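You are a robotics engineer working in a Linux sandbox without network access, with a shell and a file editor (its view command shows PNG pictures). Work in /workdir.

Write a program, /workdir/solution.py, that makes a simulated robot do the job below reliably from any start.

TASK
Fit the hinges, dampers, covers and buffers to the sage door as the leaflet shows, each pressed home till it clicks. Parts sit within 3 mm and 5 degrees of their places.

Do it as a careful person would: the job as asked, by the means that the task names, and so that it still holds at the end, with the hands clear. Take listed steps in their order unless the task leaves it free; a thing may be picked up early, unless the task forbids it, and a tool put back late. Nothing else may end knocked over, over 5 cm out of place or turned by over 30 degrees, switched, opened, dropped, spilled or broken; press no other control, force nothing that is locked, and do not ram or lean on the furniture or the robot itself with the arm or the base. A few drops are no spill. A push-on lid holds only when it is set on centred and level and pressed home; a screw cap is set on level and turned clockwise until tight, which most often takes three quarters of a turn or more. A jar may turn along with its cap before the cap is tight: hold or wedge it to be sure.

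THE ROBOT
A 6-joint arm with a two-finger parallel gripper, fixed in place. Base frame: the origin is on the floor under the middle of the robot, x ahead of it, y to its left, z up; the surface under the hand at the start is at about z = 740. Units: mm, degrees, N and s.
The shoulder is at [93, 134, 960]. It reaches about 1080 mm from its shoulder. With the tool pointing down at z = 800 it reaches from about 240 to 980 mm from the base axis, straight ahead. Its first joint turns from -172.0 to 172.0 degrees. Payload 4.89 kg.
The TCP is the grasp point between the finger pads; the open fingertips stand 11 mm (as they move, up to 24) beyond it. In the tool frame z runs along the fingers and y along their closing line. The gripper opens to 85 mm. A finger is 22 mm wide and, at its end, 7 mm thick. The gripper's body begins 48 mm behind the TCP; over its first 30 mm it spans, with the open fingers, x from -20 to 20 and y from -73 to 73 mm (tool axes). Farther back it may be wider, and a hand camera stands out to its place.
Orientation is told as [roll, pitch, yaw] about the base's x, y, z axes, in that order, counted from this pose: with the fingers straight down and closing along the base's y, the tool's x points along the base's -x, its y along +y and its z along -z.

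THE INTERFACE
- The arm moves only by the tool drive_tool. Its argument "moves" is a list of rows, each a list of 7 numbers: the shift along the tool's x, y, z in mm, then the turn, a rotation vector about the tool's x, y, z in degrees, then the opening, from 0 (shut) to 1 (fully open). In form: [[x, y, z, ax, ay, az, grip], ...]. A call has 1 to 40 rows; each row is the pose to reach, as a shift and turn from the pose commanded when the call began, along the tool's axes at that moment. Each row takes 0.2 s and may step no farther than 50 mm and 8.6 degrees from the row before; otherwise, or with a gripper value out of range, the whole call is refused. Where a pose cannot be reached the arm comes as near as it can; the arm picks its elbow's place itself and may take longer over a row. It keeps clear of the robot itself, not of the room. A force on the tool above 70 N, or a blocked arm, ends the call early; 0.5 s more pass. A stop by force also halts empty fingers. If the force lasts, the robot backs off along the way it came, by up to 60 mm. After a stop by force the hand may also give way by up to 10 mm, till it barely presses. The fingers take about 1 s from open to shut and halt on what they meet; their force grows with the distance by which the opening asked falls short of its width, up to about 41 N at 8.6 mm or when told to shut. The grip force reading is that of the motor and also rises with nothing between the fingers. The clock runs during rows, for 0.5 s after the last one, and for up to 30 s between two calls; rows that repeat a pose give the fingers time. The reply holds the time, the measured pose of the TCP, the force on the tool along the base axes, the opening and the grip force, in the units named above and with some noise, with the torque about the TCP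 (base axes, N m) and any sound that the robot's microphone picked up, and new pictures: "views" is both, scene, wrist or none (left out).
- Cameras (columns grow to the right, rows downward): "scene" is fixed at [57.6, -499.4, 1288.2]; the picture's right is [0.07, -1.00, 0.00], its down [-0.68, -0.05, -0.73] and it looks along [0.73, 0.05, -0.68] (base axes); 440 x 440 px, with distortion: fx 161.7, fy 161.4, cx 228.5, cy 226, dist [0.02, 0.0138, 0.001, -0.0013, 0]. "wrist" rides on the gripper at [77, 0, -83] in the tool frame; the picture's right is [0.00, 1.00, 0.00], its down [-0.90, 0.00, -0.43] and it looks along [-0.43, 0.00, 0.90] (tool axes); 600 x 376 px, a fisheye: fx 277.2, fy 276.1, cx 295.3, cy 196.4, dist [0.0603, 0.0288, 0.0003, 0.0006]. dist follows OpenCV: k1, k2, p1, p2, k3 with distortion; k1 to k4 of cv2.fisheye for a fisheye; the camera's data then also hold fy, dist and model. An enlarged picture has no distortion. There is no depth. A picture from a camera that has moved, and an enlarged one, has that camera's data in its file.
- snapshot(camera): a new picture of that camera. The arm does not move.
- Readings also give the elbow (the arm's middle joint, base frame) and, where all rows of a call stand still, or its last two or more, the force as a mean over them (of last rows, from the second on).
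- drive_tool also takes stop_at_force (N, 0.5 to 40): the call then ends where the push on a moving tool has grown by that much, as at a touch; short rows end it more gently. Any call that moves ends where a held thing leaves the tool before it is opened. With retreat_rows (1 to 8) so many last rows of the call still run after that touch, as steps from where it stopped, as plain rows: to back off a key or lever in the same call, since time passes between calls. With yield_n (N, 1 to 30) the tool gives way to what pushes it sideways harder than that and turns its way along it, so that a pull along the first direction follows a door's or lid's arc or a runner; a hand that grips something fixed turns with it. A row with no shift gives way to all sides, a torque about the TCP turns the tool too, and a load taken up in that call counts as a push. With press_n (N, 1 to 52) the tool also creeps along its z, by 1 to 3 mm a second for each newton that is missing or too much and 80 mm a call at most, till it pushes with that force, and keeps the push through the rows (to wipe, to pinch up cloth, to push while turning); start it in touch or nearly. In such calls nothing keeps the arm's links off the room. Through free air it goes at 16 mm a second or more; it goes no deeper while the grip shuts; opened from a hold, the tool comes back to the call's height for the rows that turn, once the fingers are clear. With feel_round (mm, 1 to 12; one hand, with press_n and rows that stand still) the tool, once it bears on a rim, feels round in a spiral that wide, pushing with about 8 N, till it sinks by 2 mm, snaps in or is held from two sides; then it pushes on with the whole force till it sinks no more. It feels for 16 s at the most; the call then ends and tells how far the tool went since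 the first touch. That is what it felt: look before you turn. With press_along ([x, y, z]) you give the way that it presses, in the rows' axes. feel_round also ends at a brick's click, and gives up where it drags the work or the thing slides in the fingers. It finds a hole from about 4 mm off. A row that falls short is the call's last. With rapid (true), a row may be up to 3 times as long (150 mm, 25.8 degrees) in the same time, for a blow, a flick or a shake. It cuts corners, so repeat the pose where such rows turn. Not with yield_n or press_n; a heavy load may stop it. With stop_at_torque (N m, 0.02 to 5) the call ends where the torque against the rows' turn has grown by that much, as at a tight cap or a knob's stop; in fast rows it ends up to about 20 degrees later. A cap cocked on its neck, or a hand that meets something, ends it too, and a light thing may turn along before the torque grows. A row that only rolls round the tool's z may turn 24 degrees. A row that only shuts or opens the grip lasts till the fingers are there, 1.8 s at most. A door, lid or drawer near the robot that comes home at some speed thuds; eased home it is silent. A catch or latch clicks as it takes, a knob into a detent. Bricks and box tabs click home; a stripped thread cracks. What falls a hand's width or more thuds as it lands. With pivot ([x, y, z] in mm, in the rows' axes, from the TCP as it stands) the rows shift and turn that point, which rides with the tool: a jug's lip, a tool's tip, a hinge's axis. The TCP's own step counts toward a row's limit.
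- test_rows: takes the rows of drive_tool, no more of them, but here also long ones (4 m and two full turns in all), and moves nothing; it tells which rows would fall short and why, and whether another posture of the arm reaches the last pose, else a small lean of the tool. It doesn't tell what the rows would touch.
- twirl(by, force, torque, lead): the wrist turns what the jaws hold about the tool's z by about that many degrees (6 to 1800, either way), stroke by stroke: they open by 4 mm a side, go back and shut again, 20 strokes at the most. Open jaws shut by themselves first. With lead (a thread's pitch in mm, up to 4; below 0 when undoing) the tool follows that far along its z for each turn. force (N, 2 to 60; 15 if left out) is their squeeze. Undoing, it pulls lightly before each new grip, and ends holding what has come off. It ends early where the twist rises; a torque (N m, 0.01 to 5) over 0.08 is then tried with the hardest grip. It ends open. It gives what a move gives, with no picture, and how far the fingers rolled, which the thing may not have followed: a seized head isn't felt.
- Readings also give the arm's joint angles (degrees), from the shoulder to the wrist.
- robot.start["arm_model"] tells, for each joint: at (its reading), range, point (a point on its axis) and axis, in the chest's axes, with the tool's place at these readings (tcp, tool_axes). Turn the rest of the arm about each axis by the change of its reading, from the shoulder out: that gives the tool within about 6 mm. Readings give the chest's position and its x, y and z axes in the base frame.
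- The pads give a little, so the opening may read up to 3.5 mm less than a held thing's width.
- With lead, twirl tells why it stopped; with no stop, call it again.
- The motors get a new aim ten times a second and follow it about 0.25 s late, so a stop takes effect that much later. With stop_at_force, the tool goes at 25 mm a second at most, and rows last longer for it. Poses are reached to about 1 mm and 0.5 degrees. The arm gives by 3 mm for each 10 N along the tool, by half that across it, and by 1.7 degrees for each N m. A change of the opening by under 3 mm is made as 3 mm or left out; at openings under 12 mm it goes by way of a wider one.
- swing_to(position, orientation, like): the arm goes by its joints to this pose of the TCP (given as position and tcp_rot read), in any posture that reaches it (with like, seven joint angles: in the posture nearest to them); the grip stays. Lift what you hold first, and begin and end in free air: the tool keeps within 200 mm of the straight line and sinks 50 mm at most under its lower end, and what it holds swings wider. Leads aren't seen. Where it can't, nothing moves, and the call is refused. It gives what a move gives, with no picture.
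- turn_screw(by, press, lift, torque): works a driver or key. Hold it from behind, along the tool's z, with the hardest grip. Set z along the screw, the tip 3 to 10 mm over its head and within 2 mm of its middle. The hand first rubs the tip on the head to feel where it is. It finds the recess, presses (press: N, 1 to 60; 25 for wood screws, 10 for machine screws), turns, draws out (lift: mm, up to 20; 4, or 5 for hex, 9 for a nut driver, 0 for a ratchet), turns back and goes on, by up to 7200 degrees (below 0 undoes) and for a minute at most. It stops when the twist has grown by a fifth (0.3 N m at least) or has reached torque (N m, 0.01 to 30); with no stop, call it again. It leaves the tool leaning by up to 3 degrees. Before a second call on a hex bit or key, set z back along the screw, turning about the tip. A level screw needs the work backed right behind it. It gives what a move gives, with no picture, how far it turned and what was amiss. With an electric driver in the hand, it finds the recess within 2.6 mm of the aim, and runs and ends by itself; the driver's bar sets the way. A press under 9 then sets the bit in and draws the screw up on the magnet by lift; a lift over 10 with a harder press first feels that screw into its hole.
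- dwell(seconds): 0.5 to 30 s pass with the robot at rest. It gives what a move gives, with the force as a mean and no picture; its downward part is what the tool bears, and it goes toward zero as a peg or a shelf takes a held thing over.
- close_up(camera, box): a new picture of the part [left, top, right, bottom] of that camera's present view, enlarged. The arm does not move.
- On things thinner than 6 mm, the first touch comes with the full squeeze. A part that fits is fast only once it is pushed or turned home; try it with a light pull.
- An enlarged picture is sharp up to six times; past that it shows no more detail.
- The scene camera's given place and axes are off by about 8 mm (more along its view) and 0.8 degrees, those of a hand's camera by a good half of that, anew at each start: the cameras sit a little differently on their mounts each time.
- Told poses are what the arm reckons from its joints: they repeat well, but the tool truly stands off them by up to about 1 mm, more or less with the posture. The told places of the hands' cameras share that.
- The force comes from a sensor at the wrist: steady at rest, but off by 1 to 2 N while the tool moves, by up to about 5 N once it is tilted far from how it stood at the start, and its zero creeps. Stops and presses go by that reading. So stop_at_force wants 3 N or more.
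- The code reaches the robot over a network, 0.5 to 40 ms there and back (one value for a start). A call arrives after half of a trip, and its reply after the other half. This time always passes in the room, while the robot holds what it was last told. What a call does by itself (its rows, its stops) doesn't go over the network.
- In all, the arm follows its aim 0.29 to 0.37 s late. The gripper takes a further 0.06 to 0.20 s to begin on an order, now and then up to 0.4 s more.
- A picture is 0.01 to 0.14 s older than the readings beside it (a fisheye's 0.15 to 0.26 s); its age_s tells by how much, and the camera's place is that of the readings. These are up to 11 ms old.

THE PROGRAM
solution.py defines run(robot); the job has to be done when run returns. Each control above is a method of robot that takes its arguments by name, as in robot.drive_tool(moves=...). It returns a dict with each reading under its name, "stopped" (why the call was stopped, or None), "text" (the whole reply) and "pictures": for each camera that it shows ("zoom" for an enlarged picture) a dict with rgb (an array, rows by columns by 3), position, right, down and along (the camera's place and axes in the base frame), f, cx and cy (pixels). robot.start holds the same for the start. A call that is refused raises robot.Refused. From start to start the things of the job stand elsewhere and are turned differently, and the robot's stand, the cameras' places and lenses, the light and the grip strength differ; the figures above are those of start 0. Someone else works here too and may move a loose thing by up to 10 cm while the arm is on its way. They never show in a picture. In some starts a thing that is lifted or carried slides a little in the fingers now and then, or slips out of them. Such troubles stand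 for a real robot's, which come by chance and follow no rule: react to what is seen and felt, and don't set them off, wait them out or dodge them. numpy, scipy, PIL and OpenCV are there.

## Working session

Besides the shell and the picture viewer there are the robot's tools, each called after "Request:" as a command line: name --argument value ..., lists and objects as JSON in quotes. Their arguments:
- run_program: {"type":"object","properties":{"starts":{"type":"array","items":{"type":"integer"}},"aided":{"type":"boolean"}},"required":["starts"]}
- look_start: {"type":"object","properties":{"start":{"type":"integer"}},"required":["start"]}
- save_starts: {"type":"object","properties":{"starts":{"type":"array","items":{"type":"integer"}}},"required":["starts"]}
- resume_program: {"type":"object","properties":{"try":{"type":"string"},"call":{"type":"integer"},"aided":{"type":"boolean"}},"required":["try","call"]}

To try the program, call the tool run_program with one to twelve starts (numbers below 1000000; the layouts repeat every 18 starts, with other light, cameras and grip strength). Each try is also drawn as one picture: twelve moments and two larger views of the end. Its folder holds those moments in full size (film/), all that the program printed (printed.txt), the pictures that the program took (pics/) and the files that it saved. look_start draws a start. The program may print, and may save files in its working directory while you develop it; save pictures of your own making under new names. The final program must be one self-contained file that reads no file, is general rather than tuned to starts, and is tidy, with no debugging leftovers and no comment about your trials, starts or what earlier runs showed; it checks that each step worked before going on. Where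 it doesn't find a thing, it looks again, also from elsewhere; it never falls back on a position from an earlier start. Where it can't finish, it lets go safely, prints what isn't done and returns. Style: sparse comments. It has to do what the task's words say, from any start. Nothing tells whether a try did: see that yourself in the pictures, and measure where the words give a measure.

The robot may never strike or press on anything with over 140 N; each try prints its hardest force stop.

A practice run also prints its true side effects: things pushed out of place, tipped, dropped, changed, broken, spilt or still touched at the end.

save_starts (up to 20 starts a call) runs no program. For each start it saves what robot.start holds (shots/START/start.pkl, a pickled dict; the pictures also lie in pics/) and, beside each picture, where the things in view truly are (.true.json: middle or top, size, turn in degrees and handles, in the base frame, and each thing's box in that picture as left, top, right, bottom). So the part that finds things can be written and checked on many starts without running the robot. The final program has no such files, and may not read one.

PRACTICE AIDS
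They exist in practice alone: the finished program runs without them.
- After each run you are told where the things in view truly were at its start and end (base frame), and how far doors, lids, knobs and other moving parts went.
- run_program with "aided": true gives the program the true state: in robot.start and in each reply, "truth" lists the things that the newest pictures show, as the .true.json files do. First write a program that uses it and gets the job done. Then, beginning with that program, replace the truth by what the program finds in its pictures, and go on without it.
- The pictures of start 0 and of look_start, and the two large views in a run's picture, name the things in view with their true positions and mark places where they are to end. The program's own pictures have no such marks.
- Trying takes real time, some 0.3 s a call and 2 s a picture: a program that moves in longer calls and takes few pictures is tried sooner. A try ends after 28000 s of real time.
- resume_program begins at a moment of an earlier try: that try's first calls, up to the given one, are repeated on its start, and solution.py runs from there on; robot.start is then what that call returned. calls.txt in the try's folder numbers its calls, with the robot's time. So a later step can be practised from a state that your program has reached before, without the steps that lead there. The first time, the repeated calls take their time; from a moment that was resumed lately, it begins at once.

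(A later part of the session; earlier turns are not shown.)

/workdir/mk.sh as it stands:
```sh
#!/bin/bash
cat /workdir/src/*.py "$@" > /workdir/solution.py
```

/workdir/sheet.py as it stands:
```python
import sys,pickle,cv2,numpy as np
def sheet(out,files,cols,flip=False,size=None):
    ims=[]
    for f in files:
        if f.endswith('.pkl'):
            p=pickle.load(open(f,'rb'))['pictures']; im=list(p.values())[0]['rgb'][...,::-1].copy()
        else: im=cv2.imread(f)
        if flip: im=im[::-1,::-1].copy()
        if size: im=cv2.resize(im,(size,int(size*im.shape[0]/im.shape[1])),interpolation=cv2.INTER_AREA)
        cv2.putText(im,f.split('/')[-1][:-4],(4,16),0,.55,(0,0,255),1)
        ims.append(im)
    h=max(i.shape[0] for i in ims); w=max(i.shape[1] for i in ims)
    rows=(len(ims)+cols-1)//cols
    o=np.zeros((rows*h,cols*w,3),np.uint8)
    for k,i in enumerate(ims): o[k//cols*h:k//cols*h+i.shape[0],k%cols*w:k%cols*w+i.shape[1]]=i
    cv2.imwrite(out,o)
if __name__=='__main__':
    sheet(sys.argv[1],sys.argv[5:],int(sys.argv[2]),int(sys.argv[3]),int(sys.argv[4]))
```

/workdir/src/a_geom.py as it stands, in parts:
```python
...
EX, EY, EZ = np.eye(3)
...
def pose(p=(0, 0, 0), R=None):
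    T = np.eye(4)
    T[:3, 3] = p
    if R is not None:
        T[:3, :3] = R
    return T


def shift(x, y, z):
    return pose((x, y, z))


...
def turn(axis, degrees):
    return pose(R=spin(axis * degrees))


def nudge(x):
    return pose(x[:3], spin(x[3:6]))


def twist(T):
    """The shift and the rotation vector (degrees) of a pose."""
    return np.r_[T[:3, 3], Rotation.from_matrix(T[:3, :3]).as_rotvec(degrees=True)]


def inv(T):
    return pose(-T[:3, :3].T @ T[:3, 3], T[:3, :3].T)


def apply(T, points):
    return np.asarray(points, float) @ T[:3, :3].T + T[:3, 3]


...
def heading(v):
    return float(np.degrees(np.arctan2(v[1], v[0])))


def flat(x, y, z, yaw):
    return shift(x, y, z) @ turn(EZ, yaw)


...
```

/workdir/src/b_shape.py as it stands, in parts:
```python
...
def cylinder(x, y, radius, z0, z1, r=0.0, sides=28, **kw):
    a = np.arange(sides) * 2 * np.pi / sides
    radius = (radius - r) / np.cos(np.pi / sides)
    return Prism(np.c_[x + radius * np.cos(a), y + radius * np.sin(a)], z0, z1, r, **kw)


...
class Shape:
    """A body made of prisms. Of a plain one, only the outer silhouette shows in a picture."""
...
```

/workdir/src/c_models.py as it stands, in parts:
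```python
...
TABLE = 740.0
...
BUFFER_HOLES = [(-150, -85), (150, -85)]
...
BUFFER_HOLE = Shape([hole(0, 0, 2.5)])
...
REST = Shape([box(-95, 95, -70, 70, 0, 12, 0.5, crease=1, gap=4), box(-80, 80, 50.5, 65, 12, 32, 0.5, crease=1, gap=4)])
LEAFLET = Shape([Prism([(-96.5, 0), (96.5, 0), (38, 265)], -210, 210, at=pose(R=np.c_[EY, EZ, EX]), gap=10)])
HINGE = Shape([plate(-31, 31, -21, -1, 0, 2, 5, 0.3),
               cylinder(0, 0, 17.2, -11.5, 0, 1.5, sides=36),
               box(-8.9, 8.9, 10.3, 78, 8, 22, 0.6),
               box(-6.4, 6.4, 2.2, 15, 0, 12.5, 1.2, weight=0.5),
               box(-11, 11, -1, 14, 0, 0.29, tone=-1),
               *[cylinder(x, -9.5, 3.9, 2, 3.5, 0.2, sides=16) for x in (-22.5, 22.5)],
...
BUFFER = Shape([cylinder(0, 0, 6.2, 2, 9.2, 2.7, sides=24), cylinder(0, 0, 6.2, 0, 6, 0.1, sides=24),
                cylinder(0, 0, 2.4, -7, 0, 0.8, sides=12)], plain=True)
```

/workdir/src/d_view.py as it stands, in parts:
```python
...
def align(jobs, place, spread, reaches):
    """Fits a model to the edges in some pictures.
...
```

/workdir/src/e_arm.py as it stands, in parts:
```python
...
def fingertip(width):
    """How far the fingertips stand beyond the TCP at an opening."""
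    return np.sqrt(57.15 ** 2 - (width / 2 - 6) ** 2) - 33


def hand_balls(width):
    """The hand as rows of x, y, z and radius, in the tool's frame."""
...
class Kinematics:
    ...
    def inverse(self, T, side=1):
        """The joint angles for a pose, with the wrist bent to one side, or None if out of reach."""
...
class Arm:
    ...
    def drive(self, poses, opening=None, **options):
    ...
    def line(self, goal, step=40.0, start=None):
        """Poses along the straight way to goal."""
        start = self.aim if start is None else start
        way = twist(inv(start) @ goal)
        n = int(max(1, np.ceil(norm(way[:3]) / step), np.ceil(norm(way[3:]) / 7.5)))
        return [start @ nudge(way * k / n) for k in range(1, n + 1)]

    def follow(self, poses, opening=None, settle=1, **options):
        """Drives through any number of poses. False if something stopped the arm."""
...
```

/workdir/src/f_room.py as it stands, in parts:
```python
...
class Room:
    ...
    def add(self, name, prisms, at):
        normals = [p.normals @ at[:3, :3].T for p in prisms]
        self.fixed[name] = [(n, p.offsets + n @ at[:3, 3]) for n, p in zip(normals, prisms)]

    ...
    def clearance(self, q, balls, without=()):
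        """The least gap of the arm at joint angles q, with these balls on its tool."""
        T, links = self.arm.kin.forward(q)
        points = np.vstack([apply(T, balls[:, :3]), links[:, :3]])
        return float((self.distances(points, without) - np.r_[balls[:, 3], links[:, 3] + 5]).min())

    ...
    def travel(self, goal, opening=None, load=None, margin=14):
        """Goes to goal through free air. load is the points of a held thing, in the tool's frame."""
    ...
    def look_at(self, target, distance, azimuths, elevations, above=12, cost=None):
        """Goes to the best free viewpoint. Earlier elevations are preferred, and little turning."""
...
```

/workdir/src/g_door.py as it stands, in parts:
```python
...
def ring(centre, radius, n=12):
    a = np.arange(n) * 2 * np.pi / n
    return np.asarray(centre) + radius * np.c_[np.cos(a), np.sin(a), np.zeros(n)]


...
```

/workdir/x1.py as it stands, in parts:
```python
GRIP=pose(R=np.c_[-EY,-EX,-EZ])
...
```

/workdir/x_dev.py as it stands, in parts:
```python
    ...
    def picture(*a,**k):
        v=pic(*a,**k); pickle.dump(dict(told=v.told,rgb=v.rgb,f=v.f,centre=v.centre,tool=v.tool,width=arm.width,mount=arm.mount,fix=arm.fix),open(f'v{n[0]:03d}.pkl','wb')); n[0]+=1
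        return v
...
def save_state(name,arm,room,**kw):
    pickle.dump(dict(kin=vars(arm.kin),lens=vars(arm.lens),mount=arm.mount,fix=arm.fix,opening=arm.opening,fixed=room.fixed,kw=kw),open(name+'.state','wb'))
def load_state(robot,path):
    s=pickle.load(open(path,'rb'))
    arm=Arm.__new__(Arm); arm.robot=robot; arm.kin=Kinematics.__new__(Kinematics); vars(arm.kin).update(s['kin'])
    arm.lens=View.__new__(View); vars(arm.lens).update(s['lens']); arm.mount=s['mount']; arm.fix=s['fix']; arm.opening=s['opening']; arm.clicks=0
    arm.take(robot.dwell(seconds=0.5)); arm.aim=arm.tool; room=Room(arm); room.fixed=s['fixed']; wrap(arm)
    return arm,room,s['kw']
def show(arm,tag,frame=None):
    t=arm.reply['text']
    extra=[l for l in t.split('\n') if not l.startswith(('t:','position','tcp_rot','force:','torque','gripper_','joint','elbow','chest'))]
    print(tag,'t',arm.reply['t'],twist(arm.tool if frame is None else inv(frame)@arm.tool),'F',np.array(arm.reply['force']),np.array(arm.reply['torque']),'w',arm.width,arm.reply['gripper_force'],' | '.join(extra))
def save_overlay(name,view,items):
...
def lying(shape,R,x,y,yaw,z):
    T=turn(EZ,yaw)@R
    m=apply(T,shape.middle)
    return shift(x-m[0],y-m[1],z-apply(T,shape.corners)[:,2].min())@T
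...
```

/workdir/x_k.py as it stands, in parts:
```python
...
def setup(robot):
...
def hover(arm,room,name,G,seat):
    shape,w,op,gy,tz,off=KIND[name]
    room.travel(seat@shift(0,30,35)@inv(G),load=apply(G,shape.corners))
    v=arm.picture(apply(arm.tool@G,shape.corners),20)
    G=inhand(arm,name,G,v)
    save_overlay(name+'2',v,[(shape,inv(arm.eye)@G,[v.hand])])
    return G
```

View /workdir/view/a.png

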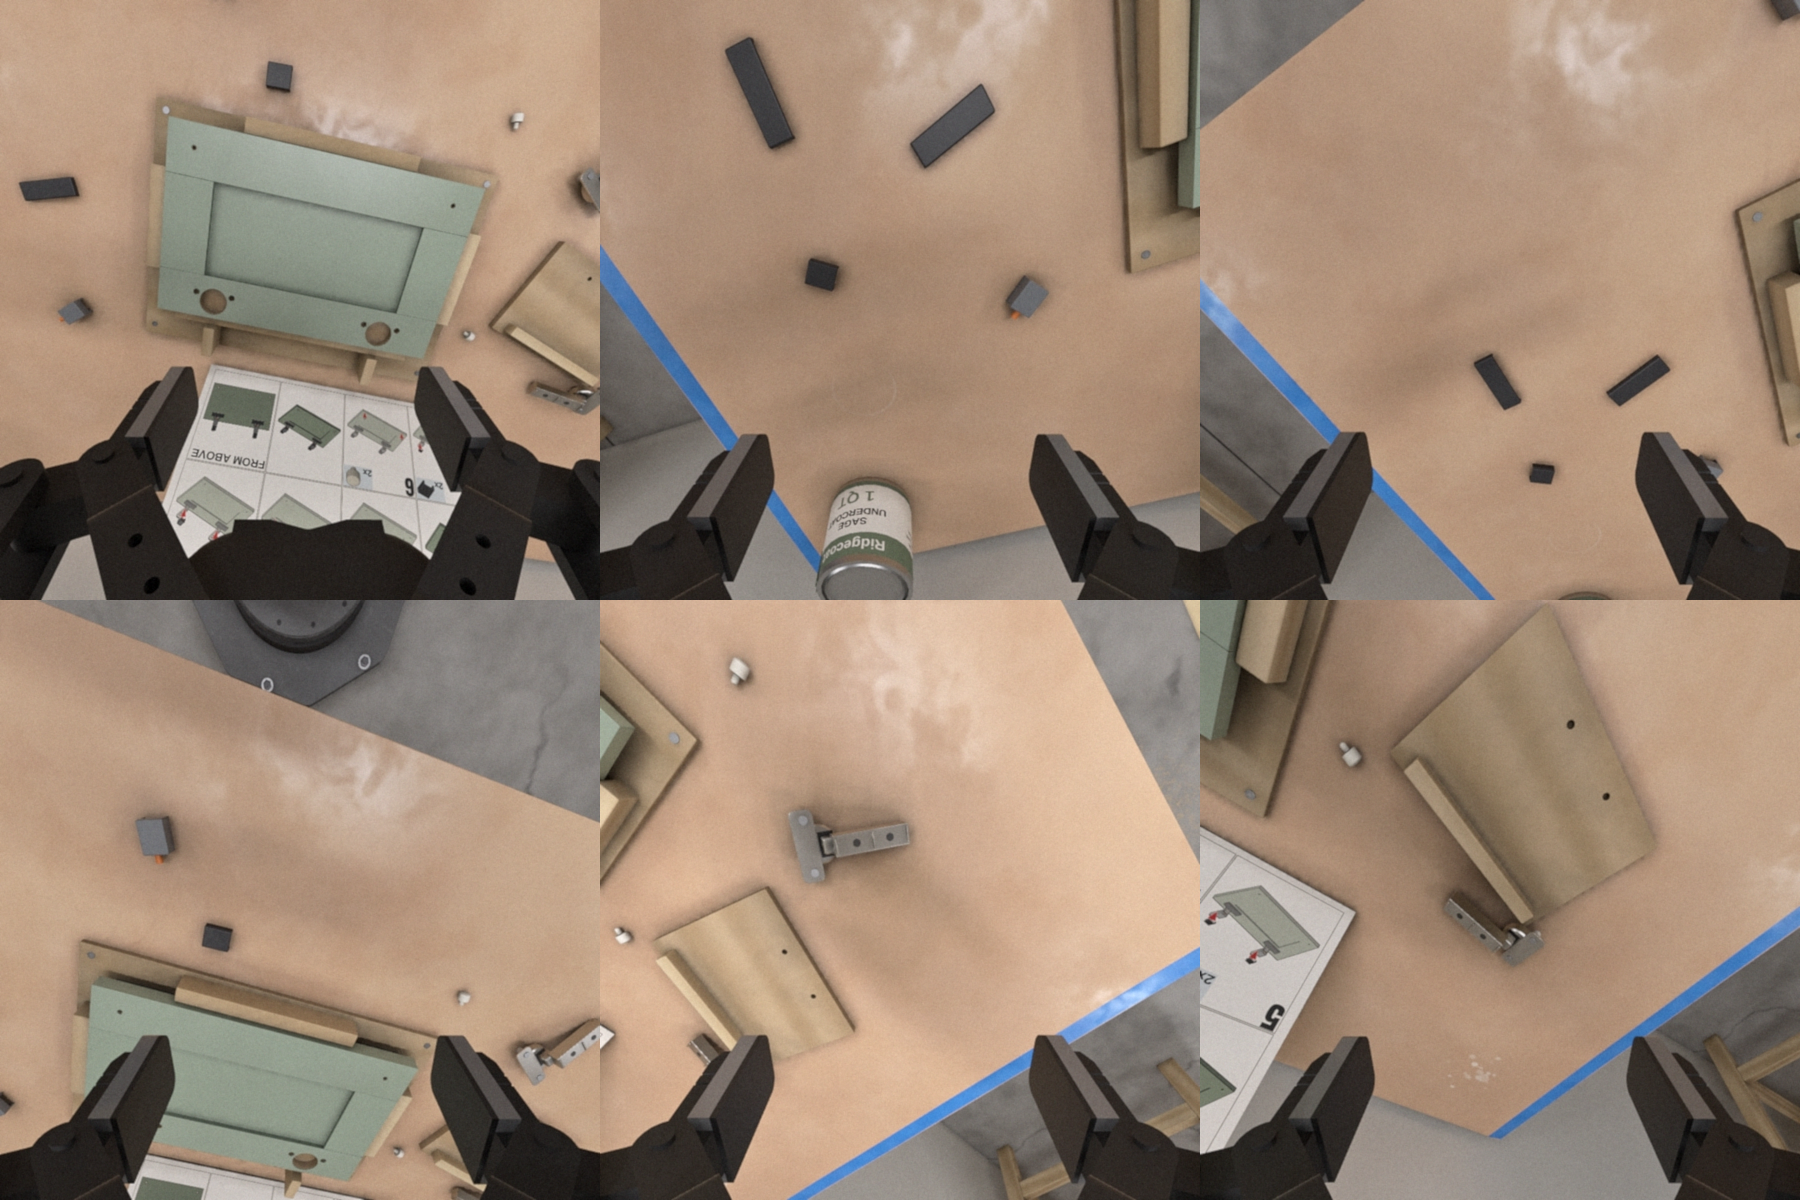

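View /workdir/view/b.png

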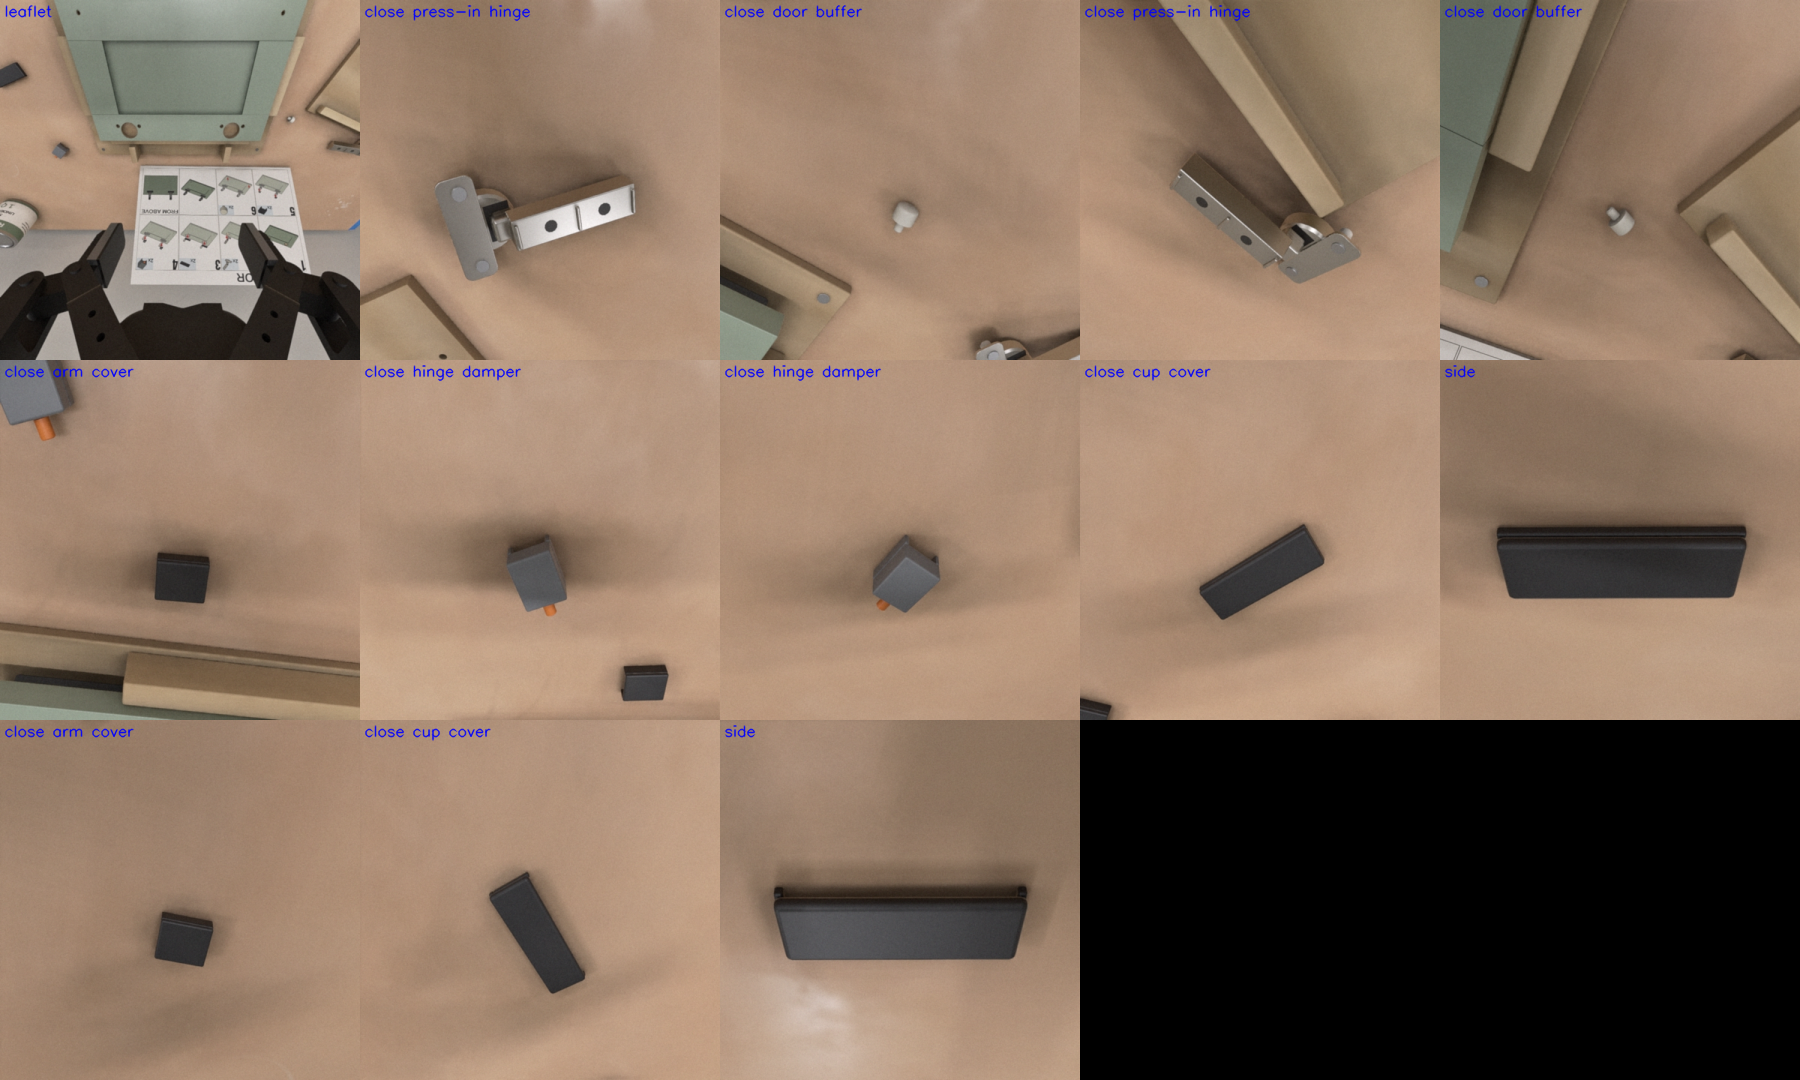

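```bash
cd /workdir; export OMP_NUM_THREADS=1; cat > x5.py <<'E'
def bgrip(az,phi,u,d):
    return turn(EZ,az)@pose(R=np.c_[EZ,-EY,EX])@turn(EY,-phi)@shift(u,0,d-fingertip(12.4))
LIE=turn(EY,90)
def run(robot):
    arm,room,door=setup(robot)
    room.add('leaflet',LEAFLET.prisms,flat(985,248,740,-91)); room.add('rest',REST.prisms,flat(706,540,740,-109))
    room.add('h',HINGE.prisms,lying(HINGE,turn(EX,-17.4),516,499,54,TABLE))
    save_state('door',arm,room,door=door)
    B=lying(BUFFER,LIE,493,356,-169,door[2,3]-46)
    c=apply(B,BUFFER.middle)
    room.look_at(c,180,[heading(c)+d for d in (0,40,-40)],[60])
    v1=arm.picture(ring(c,45))
    def fit(v,B,s,reaches):
        x,share=align([(v,BUFFER,[v.hand])],lambda x:[inv(v.pose)@shift(x[0],x[1],0)@B@turn(EX,x[2])],s,reaches)
        return shift(x[0],x[1],0)@B@turn(EX,x[2]),share
    B,share=fit(v1,B,[4,4,8],[4,2.5,1.5,1]); print(twist(B),share); save_overlay('b0',v1,[(BUFFER,inv(v1.pose)@B,[v1.hand])])
    grip=bgrip(0,8,10,2.9)
    print('q',arm.kin.inverse(B@grip), 'low',apply(B@grip,hand_balls(12.4)[:,:3])[:,2].min())
    room.travel(shift(0,0,35)@B@grip,30)
    v2=arm.picture(apply(B,BUFFER.corners),20)
    B,share=fit(v2,B,[2,2,5],[2.5,1.5,1,.7]); print(twist(B),share); save_overlay('b1',v2,[(BUFFER,inv(v2.pose)@B,[v2.hand])])
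    arm.follow(arm.line(shift(0,0,8)@B@grip),18)
    arm.follow(arm.line(shift(0,0,-4)@B@grip,2),stop_at_force=3); show(arm,'touch',B@grip)
    print('touch dz',arm.tool[2,3]-(B@grip)[2,3],arm.width, 'low',apply(arm.tool,hand_balls(arm.width)[:,:3])[:,2].min())
    arm.follow([shift(0,0,1.0)@arm.tool]); show(arm,'up',B@grip)
    arm.follow([arm.aim],0); show(arm,'shut',B@grip)
    G=inv(arm.tool)@B
    v=arm.picture(apply(arm.tool@G,BUFFER.corners),20)
    arm.follow(arm.line(shift(0,0,50)@arm.tool)); show(arm,'lifted')
    v=arm.picture(apply(arm.tool@G,BUFFER.corners),20)
    x,share=align([(v,BUFFER,[v.hand])],lambda x:[inv(arm.eye)@G@nudge(x)],[1,1,1,3,3,.1],[2,1.5,1,.7]); print('in hand',x,share)
    save_overlay('b2',v,[(BUFFER,inv(arm.eye)@G@nudge(x),[v.hand])])
    hole=door@shift(*BUFFER_HOLES[1],0)
    goal=hole@turn(EZ,170)@inv(G)
    print('q',arm.kin.inverse(goal),room.clearance(arm.kin.inverse(goal),hand_balls(12.4)))
    room.travel(shift(0,0,22)@goal,load=apply(G,BUFFER.corners)); show(arm,'hover',goal)
    v=arm.picture(np.vstack([apply(arm.tool@G,BUFFER.corners),ring(hole[:3,3],8)]),20)
    x,share=align([(v,BUFFER,[v.hand])],lambda x:[inv(arm.eye)@G@nudge(x)],[1,1,1,3,3,.1],[2,1.5,1,.7]); print('in hand',x,share)
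    y,share=align([(v,BUFFER_HOLE,[v.hand,(BUFFER,inv(arm.eye)@G)])],lambda x:[inv(v.pose)@hole@flat(*x,0,0)],[2,2],[2,1.5,1,.7]); print('hole',y,share)
    save_overlay('b3',v,[(BUFFER,inv(arm.eye)@G@nudge(x),[v.hand]),(BUFFER_HOLE,inv(v.pose)@hole@flat(*y,0,0),[v.hand])])
    save_state('hover',arm,room,door=door,G=G,hole=hole,goal=goal)
    robot.snapshot(camera='wrist'); robot.snapshot(camera='scene')
E
./mk.sh x_dev.py x_k.py x5.py
```

```text
(no output)
```

Request:
run_program --starts '[4]' --aided true

```text
start 4: the program ran to its end; ended at 34 s after 28 calls; force stops 0; side effects: door buffer is still touched; picture: runs/019_start4/film.png
truly, at the start (base frame, mm): press-in hinge middle [822.0, 578.0, 756.0], turned -177.0 degrees; press-in hinge middle [516.0, 499.0, 753.0], turned 54.0 degrees; cup cover middle [681.0, -190.0, 744.0], turned -73.0 degrees; cup cover middle [612.0, -325.0, 744.0], turned 1.0 degrees; hinge damper middle [427.0, 4.0, 750.0], turned 111.0 degrees; hinge damper middle [841.0, -161.0, 750.0], turned 41.0 degrees; arm cover middle [506.0, 76.0, 745.0], turned 3.0 degrees; arm cover middle [754.0, -339.0, 745.0], turned 144.0 degrees; door buffer middle [761.0, 402.0, 746.0], turned 68.0 degrees; door buffer middle [493.0, 356.0, 746.0], turned -169.0 degrees; bored sage door middle [685.0, 150.0, 776.0], turned -90.0 degrees
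truly, at the end (base frame, mm): press-in hinge middle [822.0, 578.0, 756.0], turned -177.0 degrees; press-in hinge middle [516.0, 499.0, 753.0], turned 54.0 degrees; hinge damper middle [427.0, 4.0, 750.0], turned 111.0 degrees; hinge damper middle [841.0, -161.0, 750.0], turned 41.0 degrees; arm cover middle [506.0, 76.0, 745.0], turned 3.0 degrees; arm cover middle [754.0, -339.0, 745.0], turned 144.0 degrees; door buffer middle [599.0, 0.0, 809.0], turned -103.0 degrees; bored sage door middle [685.0, 150.0, 776.0], turned -90.0 degrees
felt 786.0658333394427
[684.62 150.14 786.07  -0.    -0.   -90.02] [-0.21  3.   -7.74 -0.13 -0.36 -0.03] 0.9644736842105263
[ 494.22  355.97  746.32  121.76   11.23 -121.76] 0.7804878048780488
q [ 26.94  29.18 120.6  157.46  92.25  16.25] low 740.5246331234719
[ 493.83  356.83  746.32  121.75   11.24 -121.75] 1.0
touch t 24.3 [ 0.02  0.12  0.37 -0.01  0.2  -0.05] F [ 0.8 -1.2  0.4] [0.17 0.11 0.04] w 18.1 0.1 stopped in row 7: the force on the tool changed by as much as was asked; the commanded pose now lies on the row's line, as far along as the tool got
touch dz -0.3701645425751394 18.1 low 740.2612595514546
up t 25.3 [ 0.01  0.04 -0.54 -0.01  0.2  -0.05] F [ 0.7 -0.7 -0.1] [0.09 0.1  0.02] w 18.1 0.0 
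shut t 26.9 [-0.09  0.02 -0.52 -0.01  0.2  -0.05] F [ 0.5 -0.7  0.1] [0.09 0.08 0.02] w 12.5 33.7 mean force: [0.55, -0.84, 0.1]
lifted t 28.2 [481.2  354.4  816.8  -15.91 171.49   1.08] F [ 0.5 -0.1 -0.5] [0.03 0.07 0.01] w 12.5 33.7 
in hand [ 0.06 -0.07 -0.   -0.15 -0.09 -0.  ] 1.0
q [-41.29  45.41 101.89  72.08  32.13  12.54] 6.991983634741473
hover t 34.2 [21.5  -0.19 -2.87  0.12  0.2  -0.02] F [ 0.6  2.1 -2. ] [ 0.21 -0.12 -0.02] w 12.5 33.7 mean force: [0.69, 1.94, -2.58]
in hand [ 0.1  -0.07  0.04 -0.11 -0.14 -0.  ] 0.9526194249176316
hole [-0.5   0.63] 0.75
```

```bash
cd /workdir; ls runs/019_start4 runs/019_start4/pics; cat runs/019_start4/calls.txt | tail -8; python3 sheet.py view/a.png 3 0 600 runs/019_start4/b?.png $(ls runs/019_start4/pics/*.png | tail -2)
```

```text
runs/019_start4:
b0.png
b1.png
b2.png
b3.png
calls.txt
door.state
film
film.png
hover.state
pics
printed.txt
solution.py
v000.pkl
v001.pkl
v002.pkl
v003.pkl
v004.pkl
v005.pkl
v006.pkl
v007.pkl
v008.pkl
v009.pkl

runs/019_start4/pics:
000_scene.json
000_scene.png
000_wrist.json
000_wrist.png
002_zoom.json
002_zoom.png
008_zoom.json
008_zoom.png
011_zoom.json
011_zoom.png
013_zoom.json
013_zoom.png
015_zoom.json
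015_zoom.png
018_zoom.json
018_zoom.png
020_zoom.json
020_zoom.png
026_zoom.json
026_zoom.png
028_zoom.json
028_zoom.png
031_zoom.json
031_zoom.png
032_wrist.json
032_wrist.png
033_scene.json
033_scene.png
21 26.9 s drive_tool
22 27.0 s close_up
23 28.2 s drive_tool
24 28.2 s close_up
25 34.2 s drive_tool
26 34.2 s close_up
27 34.3 s snapshot
28 34.4 s snapshot
```

View /workdir/view/a.png

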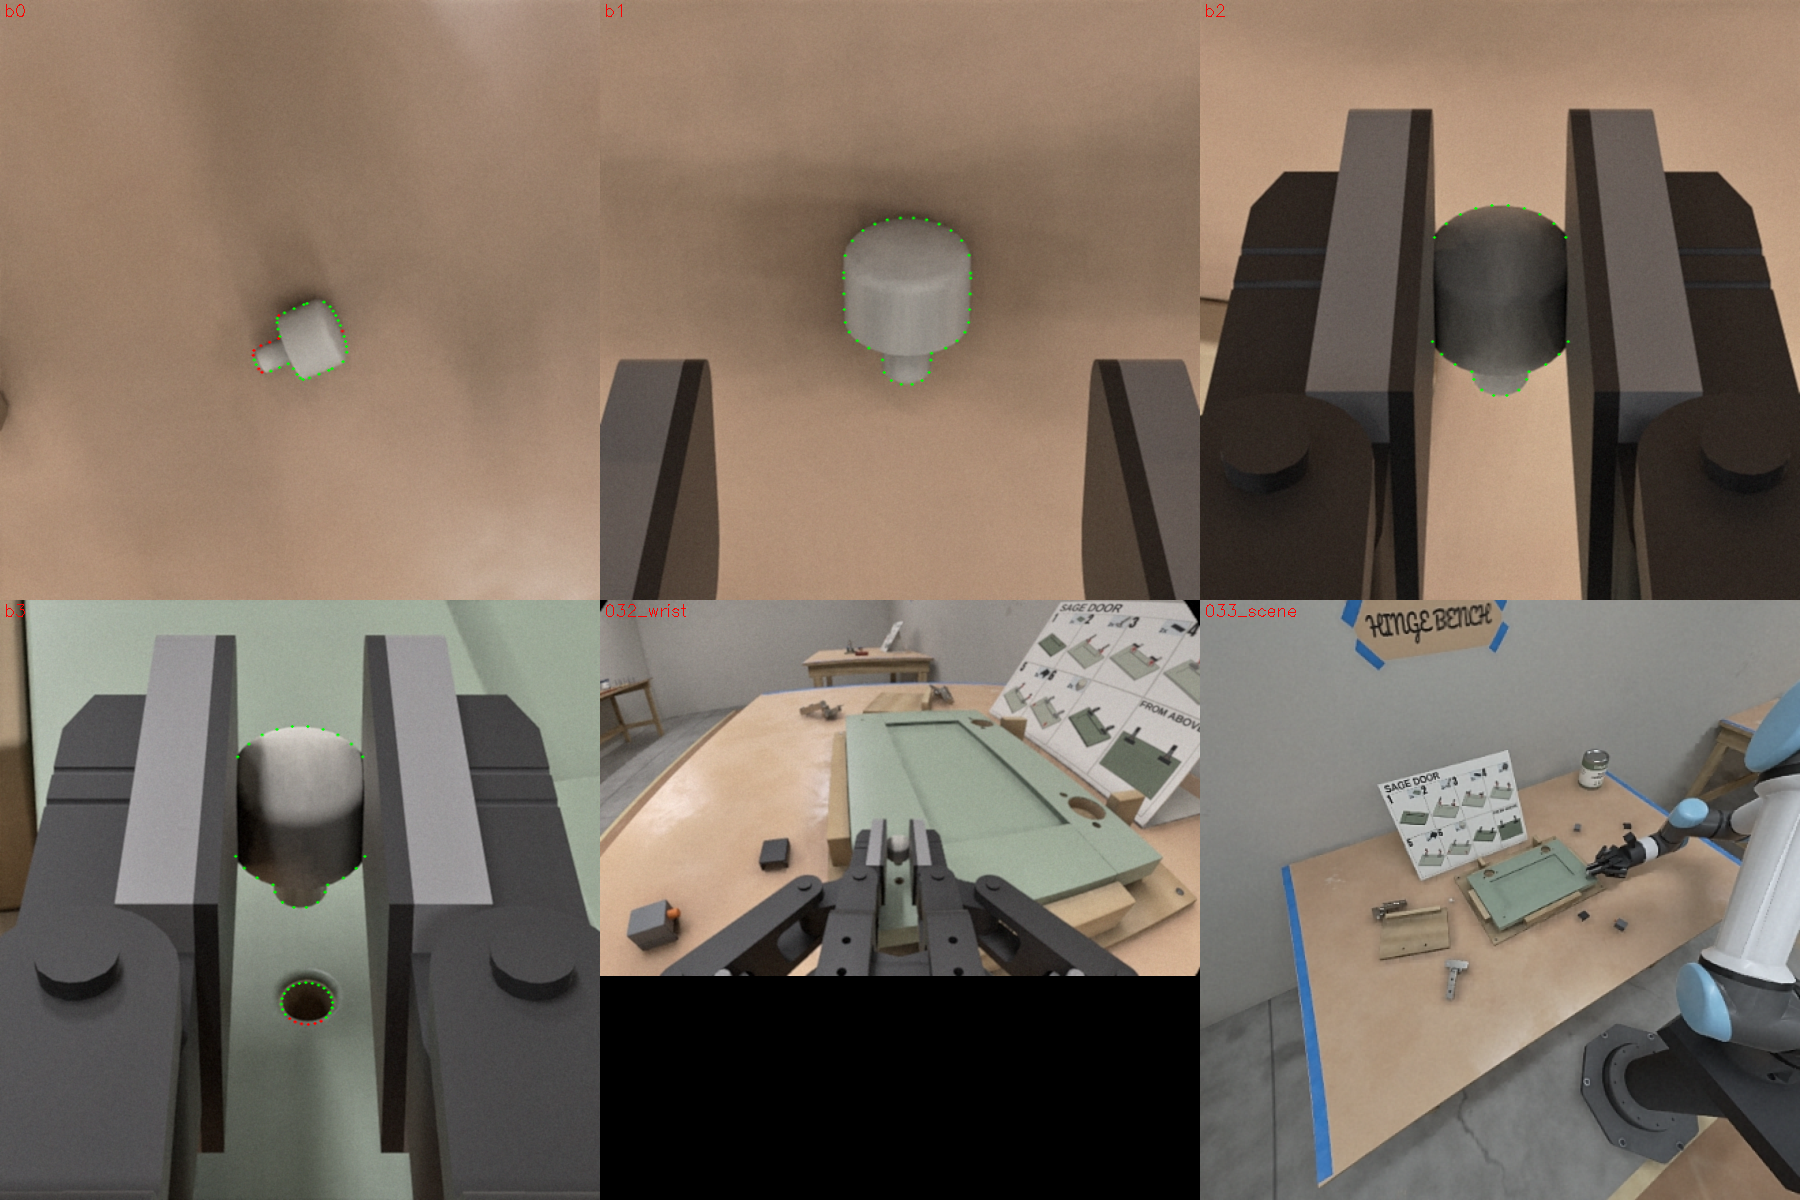

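```bash
cd /workdir; export OMP_NUM_THREADS=1; cat > x6.py <<'E'
def run(robot):
    arm,room,kw=load_state(robot,'/workdir/runs/019_start4/hover.state')
    G,hole,door=kw['G'],kw['hole'],kw['door']
    H=Shape([cylinder(0,0,2.5,-.71,-.7,sides=24,tone=-1)])
    v=arm.picture(np.vstack([apply(arm.tool@G,BUFFER.corners),ring(hole[:3,3],8)]),20)
    x,share=align([(v,BUFFER,[v.hand])],lambda x:[inv(arm.eye)@G@nudge(x)],[1,1,1,3,3,.1],[2,1.5,1,.7]); print('in hand',x,share)
    G=G@nudge(x)
    y,share=align([(v,H,[v.hand,(BUFFER,inv(arm.eye)@G)])],lambda x:[inv(v.pose)@hole@flat(*x,0,0)],[2,2],[2,1.5,1,.7]); print('hole',y,share)
    seat=hole@flat(*y,0,0)@turn(EZ,170)
    def at(tag): print(tag,twist(inv(seat)@arm.tool@G),arm.force,arm.width,arm.stopped and arm.stopped[:30],arm.clicks)
    for dx,dy in ((0,0),(0,.7),(0,-.7),(.7,0),(-.7,0),(0,1.3),(0,-1.3),(1.3,0),(-1.3,0)):
        arm.follow(arm.line(seat@shift(dx,dy,10)@inv(G)),settle=2); at(f'over {dx} {dy}')
        arm.follow(arm.line(seat@shift(dx,dy,2.5)@inv(G),1),stop_at_force=3); at('  touch')
        arm.follow(arm.line(shift(0,0,8)@arm.tool,4))
    v=arm.picture(np.vstack([apply(arm.tool@G,BUFFER.corners),ring(hole[:3,3],8)]),20)
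    x,share=align([(v,BUFFER,[v.hand])],lambda x:[inv(arm.eye)@G@nudge(x)],[1,1,1,3,3,.1],[2,1.5,1,.7]); print('in hand',x,share)
    G=G@nudge(x)
    arm.follow(arm.line(seat@shift(0,0,10)@inv(G)),settle=2); at('over')
    arm.follow(arm.line(seat@shift(0,0,-2)@inv(G),1),stop_at_force=3); at('touch')
    down=(inv(arm.aim)[:3,:3]@-EZ).tolist()
    for n in (5,8):
        arm.drive([arm.aim]*6,press_n=n,press_along=down); at(f'press {n}')
    arm.picture(ring(hole[:3,3],15),20)
    arm.follow([arm.aim],24); at('open')
    arm.follow(arm.line(shift(0,0,25)@arm.aim)); 
    arm.picture(ring(hole[:3,3],15),20)
    goal=hole@shift(0,0,9.2+fingertip(0))@GRIP
    room.travel(goal@shift(0,0,-30),0)
    arm.picture(ring(hole[:3,3],15),20)
    arm.follow(arm.line(goal@shift(0,0,2),2),stop_at_force=3); show(arm,'touch',goal)
    for n in (5,8,11,14,18,22,26):
        arm.drive([arm.aim]*6,press_n=n); show(arm,f'press {n}',goal)
    arm.follow(arm.line(arm.aim@shift(0,0,-30)))
    arm.picture(ring(hole[:3,3],15),20)
E
./mk.sh x_dev.py x_k.py x6.py
```

```text
(no output)
```

Request:
resume_program --try "runs/019_start4" --call 28

```text
start 4: the program ran to its end; ended at 109 s after 50 calls; force stops 0; side effects: none; picture: runs/020_start4/film.png
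truly, at the start (base frame, mm): press-in hinge middle [822.0, 578.0, 756.0], turned -177.0 degrees; press-in hinge middle [516.0, 499.0, 753.0], turned 54.0 degrees; cup cover middle [681.0, -190.0, 744.0], turned -73.0 degrees; cup cover middle [612.0, -325.0, 744.0], turned 1.0 degrees; hinge damper middle [427.0, 4.0, 750.0], turned 111.0 degrees; hinge damper middle [841.0, -161.0, 750.0], turned 41.0 degrees; arm cover middle [506.0, 76.0, 745.0], turned 3.0 degrees; arm cover middle [754.0, -339.0, 745.0], turned 144.0 degrees; door buffer middle [761.0, 402.0, 746.0], turned 68.0 degrees; door buffer middle [493.0, 356.0, 746.0], turned -169.0 degrees; bored sage door middle [685.0, 150.0, 776.0], turned -90.0 degrees
truly, at the end (base frame, mm): press-in hinge middle [822.0, 578.0, 756.0], turned -177.0 degrees; press-in hinge middle [516.0, 499.0, 753.0], turned 54.0 degrees; cup cover middle [681.0, -190.0, 744.0], turned -73.0 degrees; cup cover middle [612.0, -325.0, 744.0], turned 1.0 degrees; hinge damper middle [427.0, 4.0, 750.0], turned 111.0 degrees; hinge damper middle [841.0, -161.0, 750.0], turned 41.0 degrees; arm cover middle [506.0, 76.0, 745.0], turned 3.0 degrees; arm cover middle [754.0, -339.0, 745.0], turned 144.0 degrees; door buffer middle [601.0, 0.0, 787.0], turned -103.0 degrees; bored sage door middle [685.0, 151.0, 776.0], turned -90.0 degrees
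 -0.1  -0.33  0.12] [ 0.4  2.1 -1.6] 12.5 stopped in row 6: the force on 0
over 0 1.3 [-0.61  1.06 10.02  0.08  0.17 -0.39] [-0.46  2.58 -1.57] 12.5 None 0
  touch [-0.61  1.16  7.26  0.08  0.07 -0.39] [ 0.3  2.2 -0.4] 12.5 stopped in row 6: the force on 0
over 0 -1.3 [ 0.45 -1.32  9.82  0.08  0.17  0.11] [-0.5   2.05 -1.7 ] 12.5 None 0
  touch [ 0.57 -1.4   6.82  0.1   0.17  0.11] [ 0.5  2.1 -0.4] 12.5 stopped in row 6: the force on 0
over 1.3 0 [ 1.23  0.59 10.   -0.1  -0.33  0.12] [-0.04  2.17 -1.51] 12.5 None 0
  touch [ 1.37  0.41  7.2  -0.1  -0.33  0.12] [ 0.   2.4 -0.5] 12.5 stopped in row 6: the force on 0
over -1.3 0 [-1.5  -0.04  9.72  0.08  0.17  0.11] [ 0.2   1.94 -1.16] 12.5 None 0
  touch [-1.07 -0.17  6.92  0.07  0.17  0.11] [ 0.7  2.4 -0.7] 12.5 stopped in row 6: the force on 0
in hand [ 0.01  0.01 -0.04 -0.02 -0.02 -0.  ] 0.9856558227911592
over [-0.11 -0.39 10.08  0.06  0.15  0.11] [ 0.29  2.27 -2.21] 12.5 None 0
touch [-0.4  -0.35  1.72  0.06  0.05  0.11] [ 0.   1.6 -0.1] 12.5 stopped in row 12: the force o 0
press 5 [-0.45 -0.37  1.49  0.04 -0.15  0.11] [-0.02  1.93  4.75] 12.5 None 0
press 8 [-0.55 -0.39  1.49  0.04 -0.15  0.11] [-0.04  1.98  6.64] 12.5 None 0
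open [-0.53 -0.49  1.69  0.01 -0.15  0.11] [ 0.1   1.76 -1.08] 23.9 None 0
touch t 94.8 [-1.02 -0.27 -1.3   0.2   0.1   0.48] F [-0.2 -0.8  0.9] [ 0.12 -0.03  0.02] w 0.0 27.1 stopped in row 18: the force on the tool changed by as much as was asked; the commanded pose now lies on the row's line, as far along as the tool got
press 5 t 96.6 [-1.22 -0.37 -1.2   0.2   0.1   0.48] F [-0.6 -0.6  4.8] [ 0.14 -0.04  0.01] w 0.0 24.2 mean force: [-0.7, -0.57, 4.27]
press 8 t 98.5 [-1.72 -0.47 -1.    0.2   0.1   0.48] F [-2.2 -0.1  9.9] [0.15 0.02 0.02] w 0.0 23.8 mean force: [-1.63, -0.42, 8.13]
press 11 t 100.3 [-1.72 -0.37 -1.    0.2   0.1   0.48] F [-2.2 -0.3 10.2] [0.15 0.02 0.01] w 0.0 24.4 mean force: [-2.06, -0.44, 10.37]
press 14 t 102.2 [-1.62 -0.27  0.    0.2   0.1   0.48] F [-4.  -1.  13.9] [ 0.23 -0.02  0.07] w 0.0 23.8 mean force: [-3.56, -0.57, 12.92] | heard: snap
press 18 t 104.0 [-1.72 -0.47  0.    0.1   0.    0.38] F [-4.5 -0.7 18. ] [ 0.26 -0.03  0.05] w 0.0 23.9 mean force: [-4.43, -0.58, 17.37]
press 22 t 105.8 [-1.72 -0.47  0.    0.2  -0.1   0.48] F [-3.8 -1.4 21.1] [ 0.22 -0.13  0.02] w 0.0 24.1 mean force: [-3.53, -1.45, 20.91]
press 26 t 107.7 [-1.82 -0.47  0.1   0.2  -0.1   0.38] F [-3.7 -1.2 24.4] [ 0.23 -0.03  0.05] w 0.0 23.6 mean force: [-4.04, -1.33, 24.98]
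```

```bash
cd /workdir; head -24 runs/020_start4/printed.txt; python3 sheet.py view/a.png 3 0 450 $(ls runs/020_start4/pics/*zoom.png | tail -6)
```

```text
in hand [ 0.1  -0.07  0.04 -0.1  -0.13 -0.  ] 0.9408302574108044
hole [-1.03  0.73] 0.8333333333333334
over 0 0 [-0.53 -0.37  9.92  0.08  0.17  0.11] [ 0.38  2.05 -1.76] 12.5 None 0
  touch [-0.55 -0.24  2.62  0.1   0.17  0.21] [ 0.   1.4 -1.3] 12.5 None 0
over 0 0.7 [-0.09  0.62 10.12  0.08  0.17  0.11] [-0.04  2.14 -2.45] 12.5 None 0
  touch [0.1  0.65 6.72 0.08 0.17 0.11] [ 0.5  1.9 -0.7] 12.5 stopped in row 6: the force on 0
over 0 -0.7 [-0.22 -0.6  10.22  0.08  0.17 -0.39] [-0.08  2.27 -1.42] 12.5 None 0
  touch [ 0.05 -0.91  3.9  -0.07 -0.33 -0.38] [-0.6  2.5 -1.7] 12.5 stopped in row 9: the force on 0
over 0.7 0 [ 0.24 -0.14 10.62  0.08  0.17  0.11] [ 0.16  1.83 -1.86] 12.5 None 0
  touch [ 0.13 -0.06  6.62  0.07  0.17  0.11] [ 0.6  2.5 -1.6] 12.5 stopped in row 6: the force on 0
over -0.7 0 [ 0.32  0.03 10.5  -0.08 -0.33  0.12] [-0.33  2.3  -1.92] 12.5 None 0
  touch [ 0.14 -0.11  6.5  -0.1  -0.33  0.12] [ 0.4  2.1 -1.6] 12.5 stopped in row 6: the force on 0
over 0 1.3 [-0.61  1.06 10.02  0.08  0.17 -0.39] [-0.46  2.58 -1.57] 12.5 None 0
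  touch [-0.61  1.16  7.26  0.08  0.07 -0.39] [ 0.3  2.2 -0.4] 12.5 stopped in row 6: the force on 0
over 0 -1.3 [ 0.45 -1.32  9.82  0.08  0.17  0.11] [-0.5   2.05 -1.7 ] 12.5 None 0
  touch [ 0.57 -1.4   6.82  0.1   0.17  0.11] [ 0.5  2.1 -0.4] 12.5 stopped in row 6: the force on 0
over 1.3 0 [ 1.23  0.59 10.   -0.1  -0.33  0.12] [-0.04  2.17 -1.51] 12.5 None 0
  touch [ 1.37  0.41  7.2  -0.1  -0.33  0.12] [ 0.   2.4 -0.5] 12.5 stopped in row 6: the force on 0
over -1.3 0 [-1.5  -0.04  9.72  0.08  0.17  0.11] [ 0.2   1.94 -1.16] 12.5 None 0
  touch [-1.07 -0.17  6.92  0.07  0.17  0.11] [ 0.7  2.4 -0.7] 12.5 stopped in row 6: the force on 0
in hand [ 0.01  0.01 -0.04 -0.02 -0.02 -0.  ] 0.9856558227911592
over [-0.11 -0.39 10.08  0.06  0.15  0.11] [ 0.29  2.27 -2.21] 12.5 None 0
touch [-0.4  -0.35  1.72  0.06  0.05  0.11] [ 0.   1.6 -0.1] 12.5 stopped in row 12: the force o 0
press 5 [-0.45 -0.37  1.49  0.04 -0.15  0.11] [-0.02  1.93  4.75] 12.5 None 0
```

```bash
cd /workdir; export OMP_NUM_THREADS=1; cat > x6.py <<'E'
def run(robot):
    arm,room,kw=load_state(robot,'/workdir/runs/019_start4/hover.state')
    G,hole,door=kw['G'],kw['hole'],kw['door']
    H=Shape([cylinder(0,0,2.5,-.71,-.7,sides=24,tone=-1)])
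    v=arm.picture(np.vstack([apply(arm.tool@G,BUFFER.corners),ring(hole[:3,3],8)]),20)
    x,share=align([(v,BUFFER,[v.hand])],lambda x:[inv(arm.eye)@G@nudge(x)],[1,1,1,3,3,.1],[2,1.5,1,.7]); print('in hand',x,share)
    G=G@nudge(x)
    y,share=align([(v,H,[v.hand,(BUFFER,inv(arm.eye)@G)])],lambda x:[inv(v.pose)@hole@flat(*x,0,0)],[2,2],[2,1.5,1,.7]); print('hole',y,share)
    save_overlay('b3',v,[(BUFFER,inv(arm.eye)@G,[v.hand]),(H,inv(v.pose)@hole@flat(*y,0,0),[v.hand])])
    seat=hole@flat(*y,0,0)@turn(EZ,170)
    def at(tag): print(tag,arm.reply['t'],twist(inv(seat)@arm.tool@G),arm.force,arm.width,arm.stopped and arm.stopped[:200],arm.clicks)
    for dx,dy in ((0,0),(0,1.3),(-2,-2),(2,0),(0,-3)):
        arm.follow(arm.line(seat@shift(dx,dy,10)@inv(G)),settle=2); at(f'over {dx} {dy}')
        v=arm.picture(np.vstack([apply(arm.tool@G,BUFFER.corners),ring(hole[:3,3],8)]),20)
        x,share=align([(v,BUFFER,[v.hand])],lambda x:[inv(arm.eye)@G@nudge(x)],[1,1,1,3,3,.1],[2,1.5,1,.7]); print('in hand',x,share)
        arm.follow(arm.line(seat@shift(dx,dy,2.5)@inv(G),1),stop_at_force=3); at('  touch')
        down=(inv(arm.aim)[:3,:3]@-EZ).tolist()
        arm.drive([arm.aim]*3,press_n=8,press_along=down,feel_round=3); at('  feel'); show(arm,'')
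        arm.follow(arm.line(shift(0,0,10)@arm.tool,4))
    v=arm.picture(np.vstack([apply(arm.tool@G,BUFFER.corners),ring(hole[:3,3],8)]),20)
    x,share=align([(v,BUFFER,[v.hand])],lambda x:[inv(arm.eye)@G@nudge(x)],[1,1,1,3,3,.1],[2,1.5,1,.7]); print('in hand',x,share)
E
./mk.sh x_dev.py x_k.py x6.py
```

```text
(no output)
```

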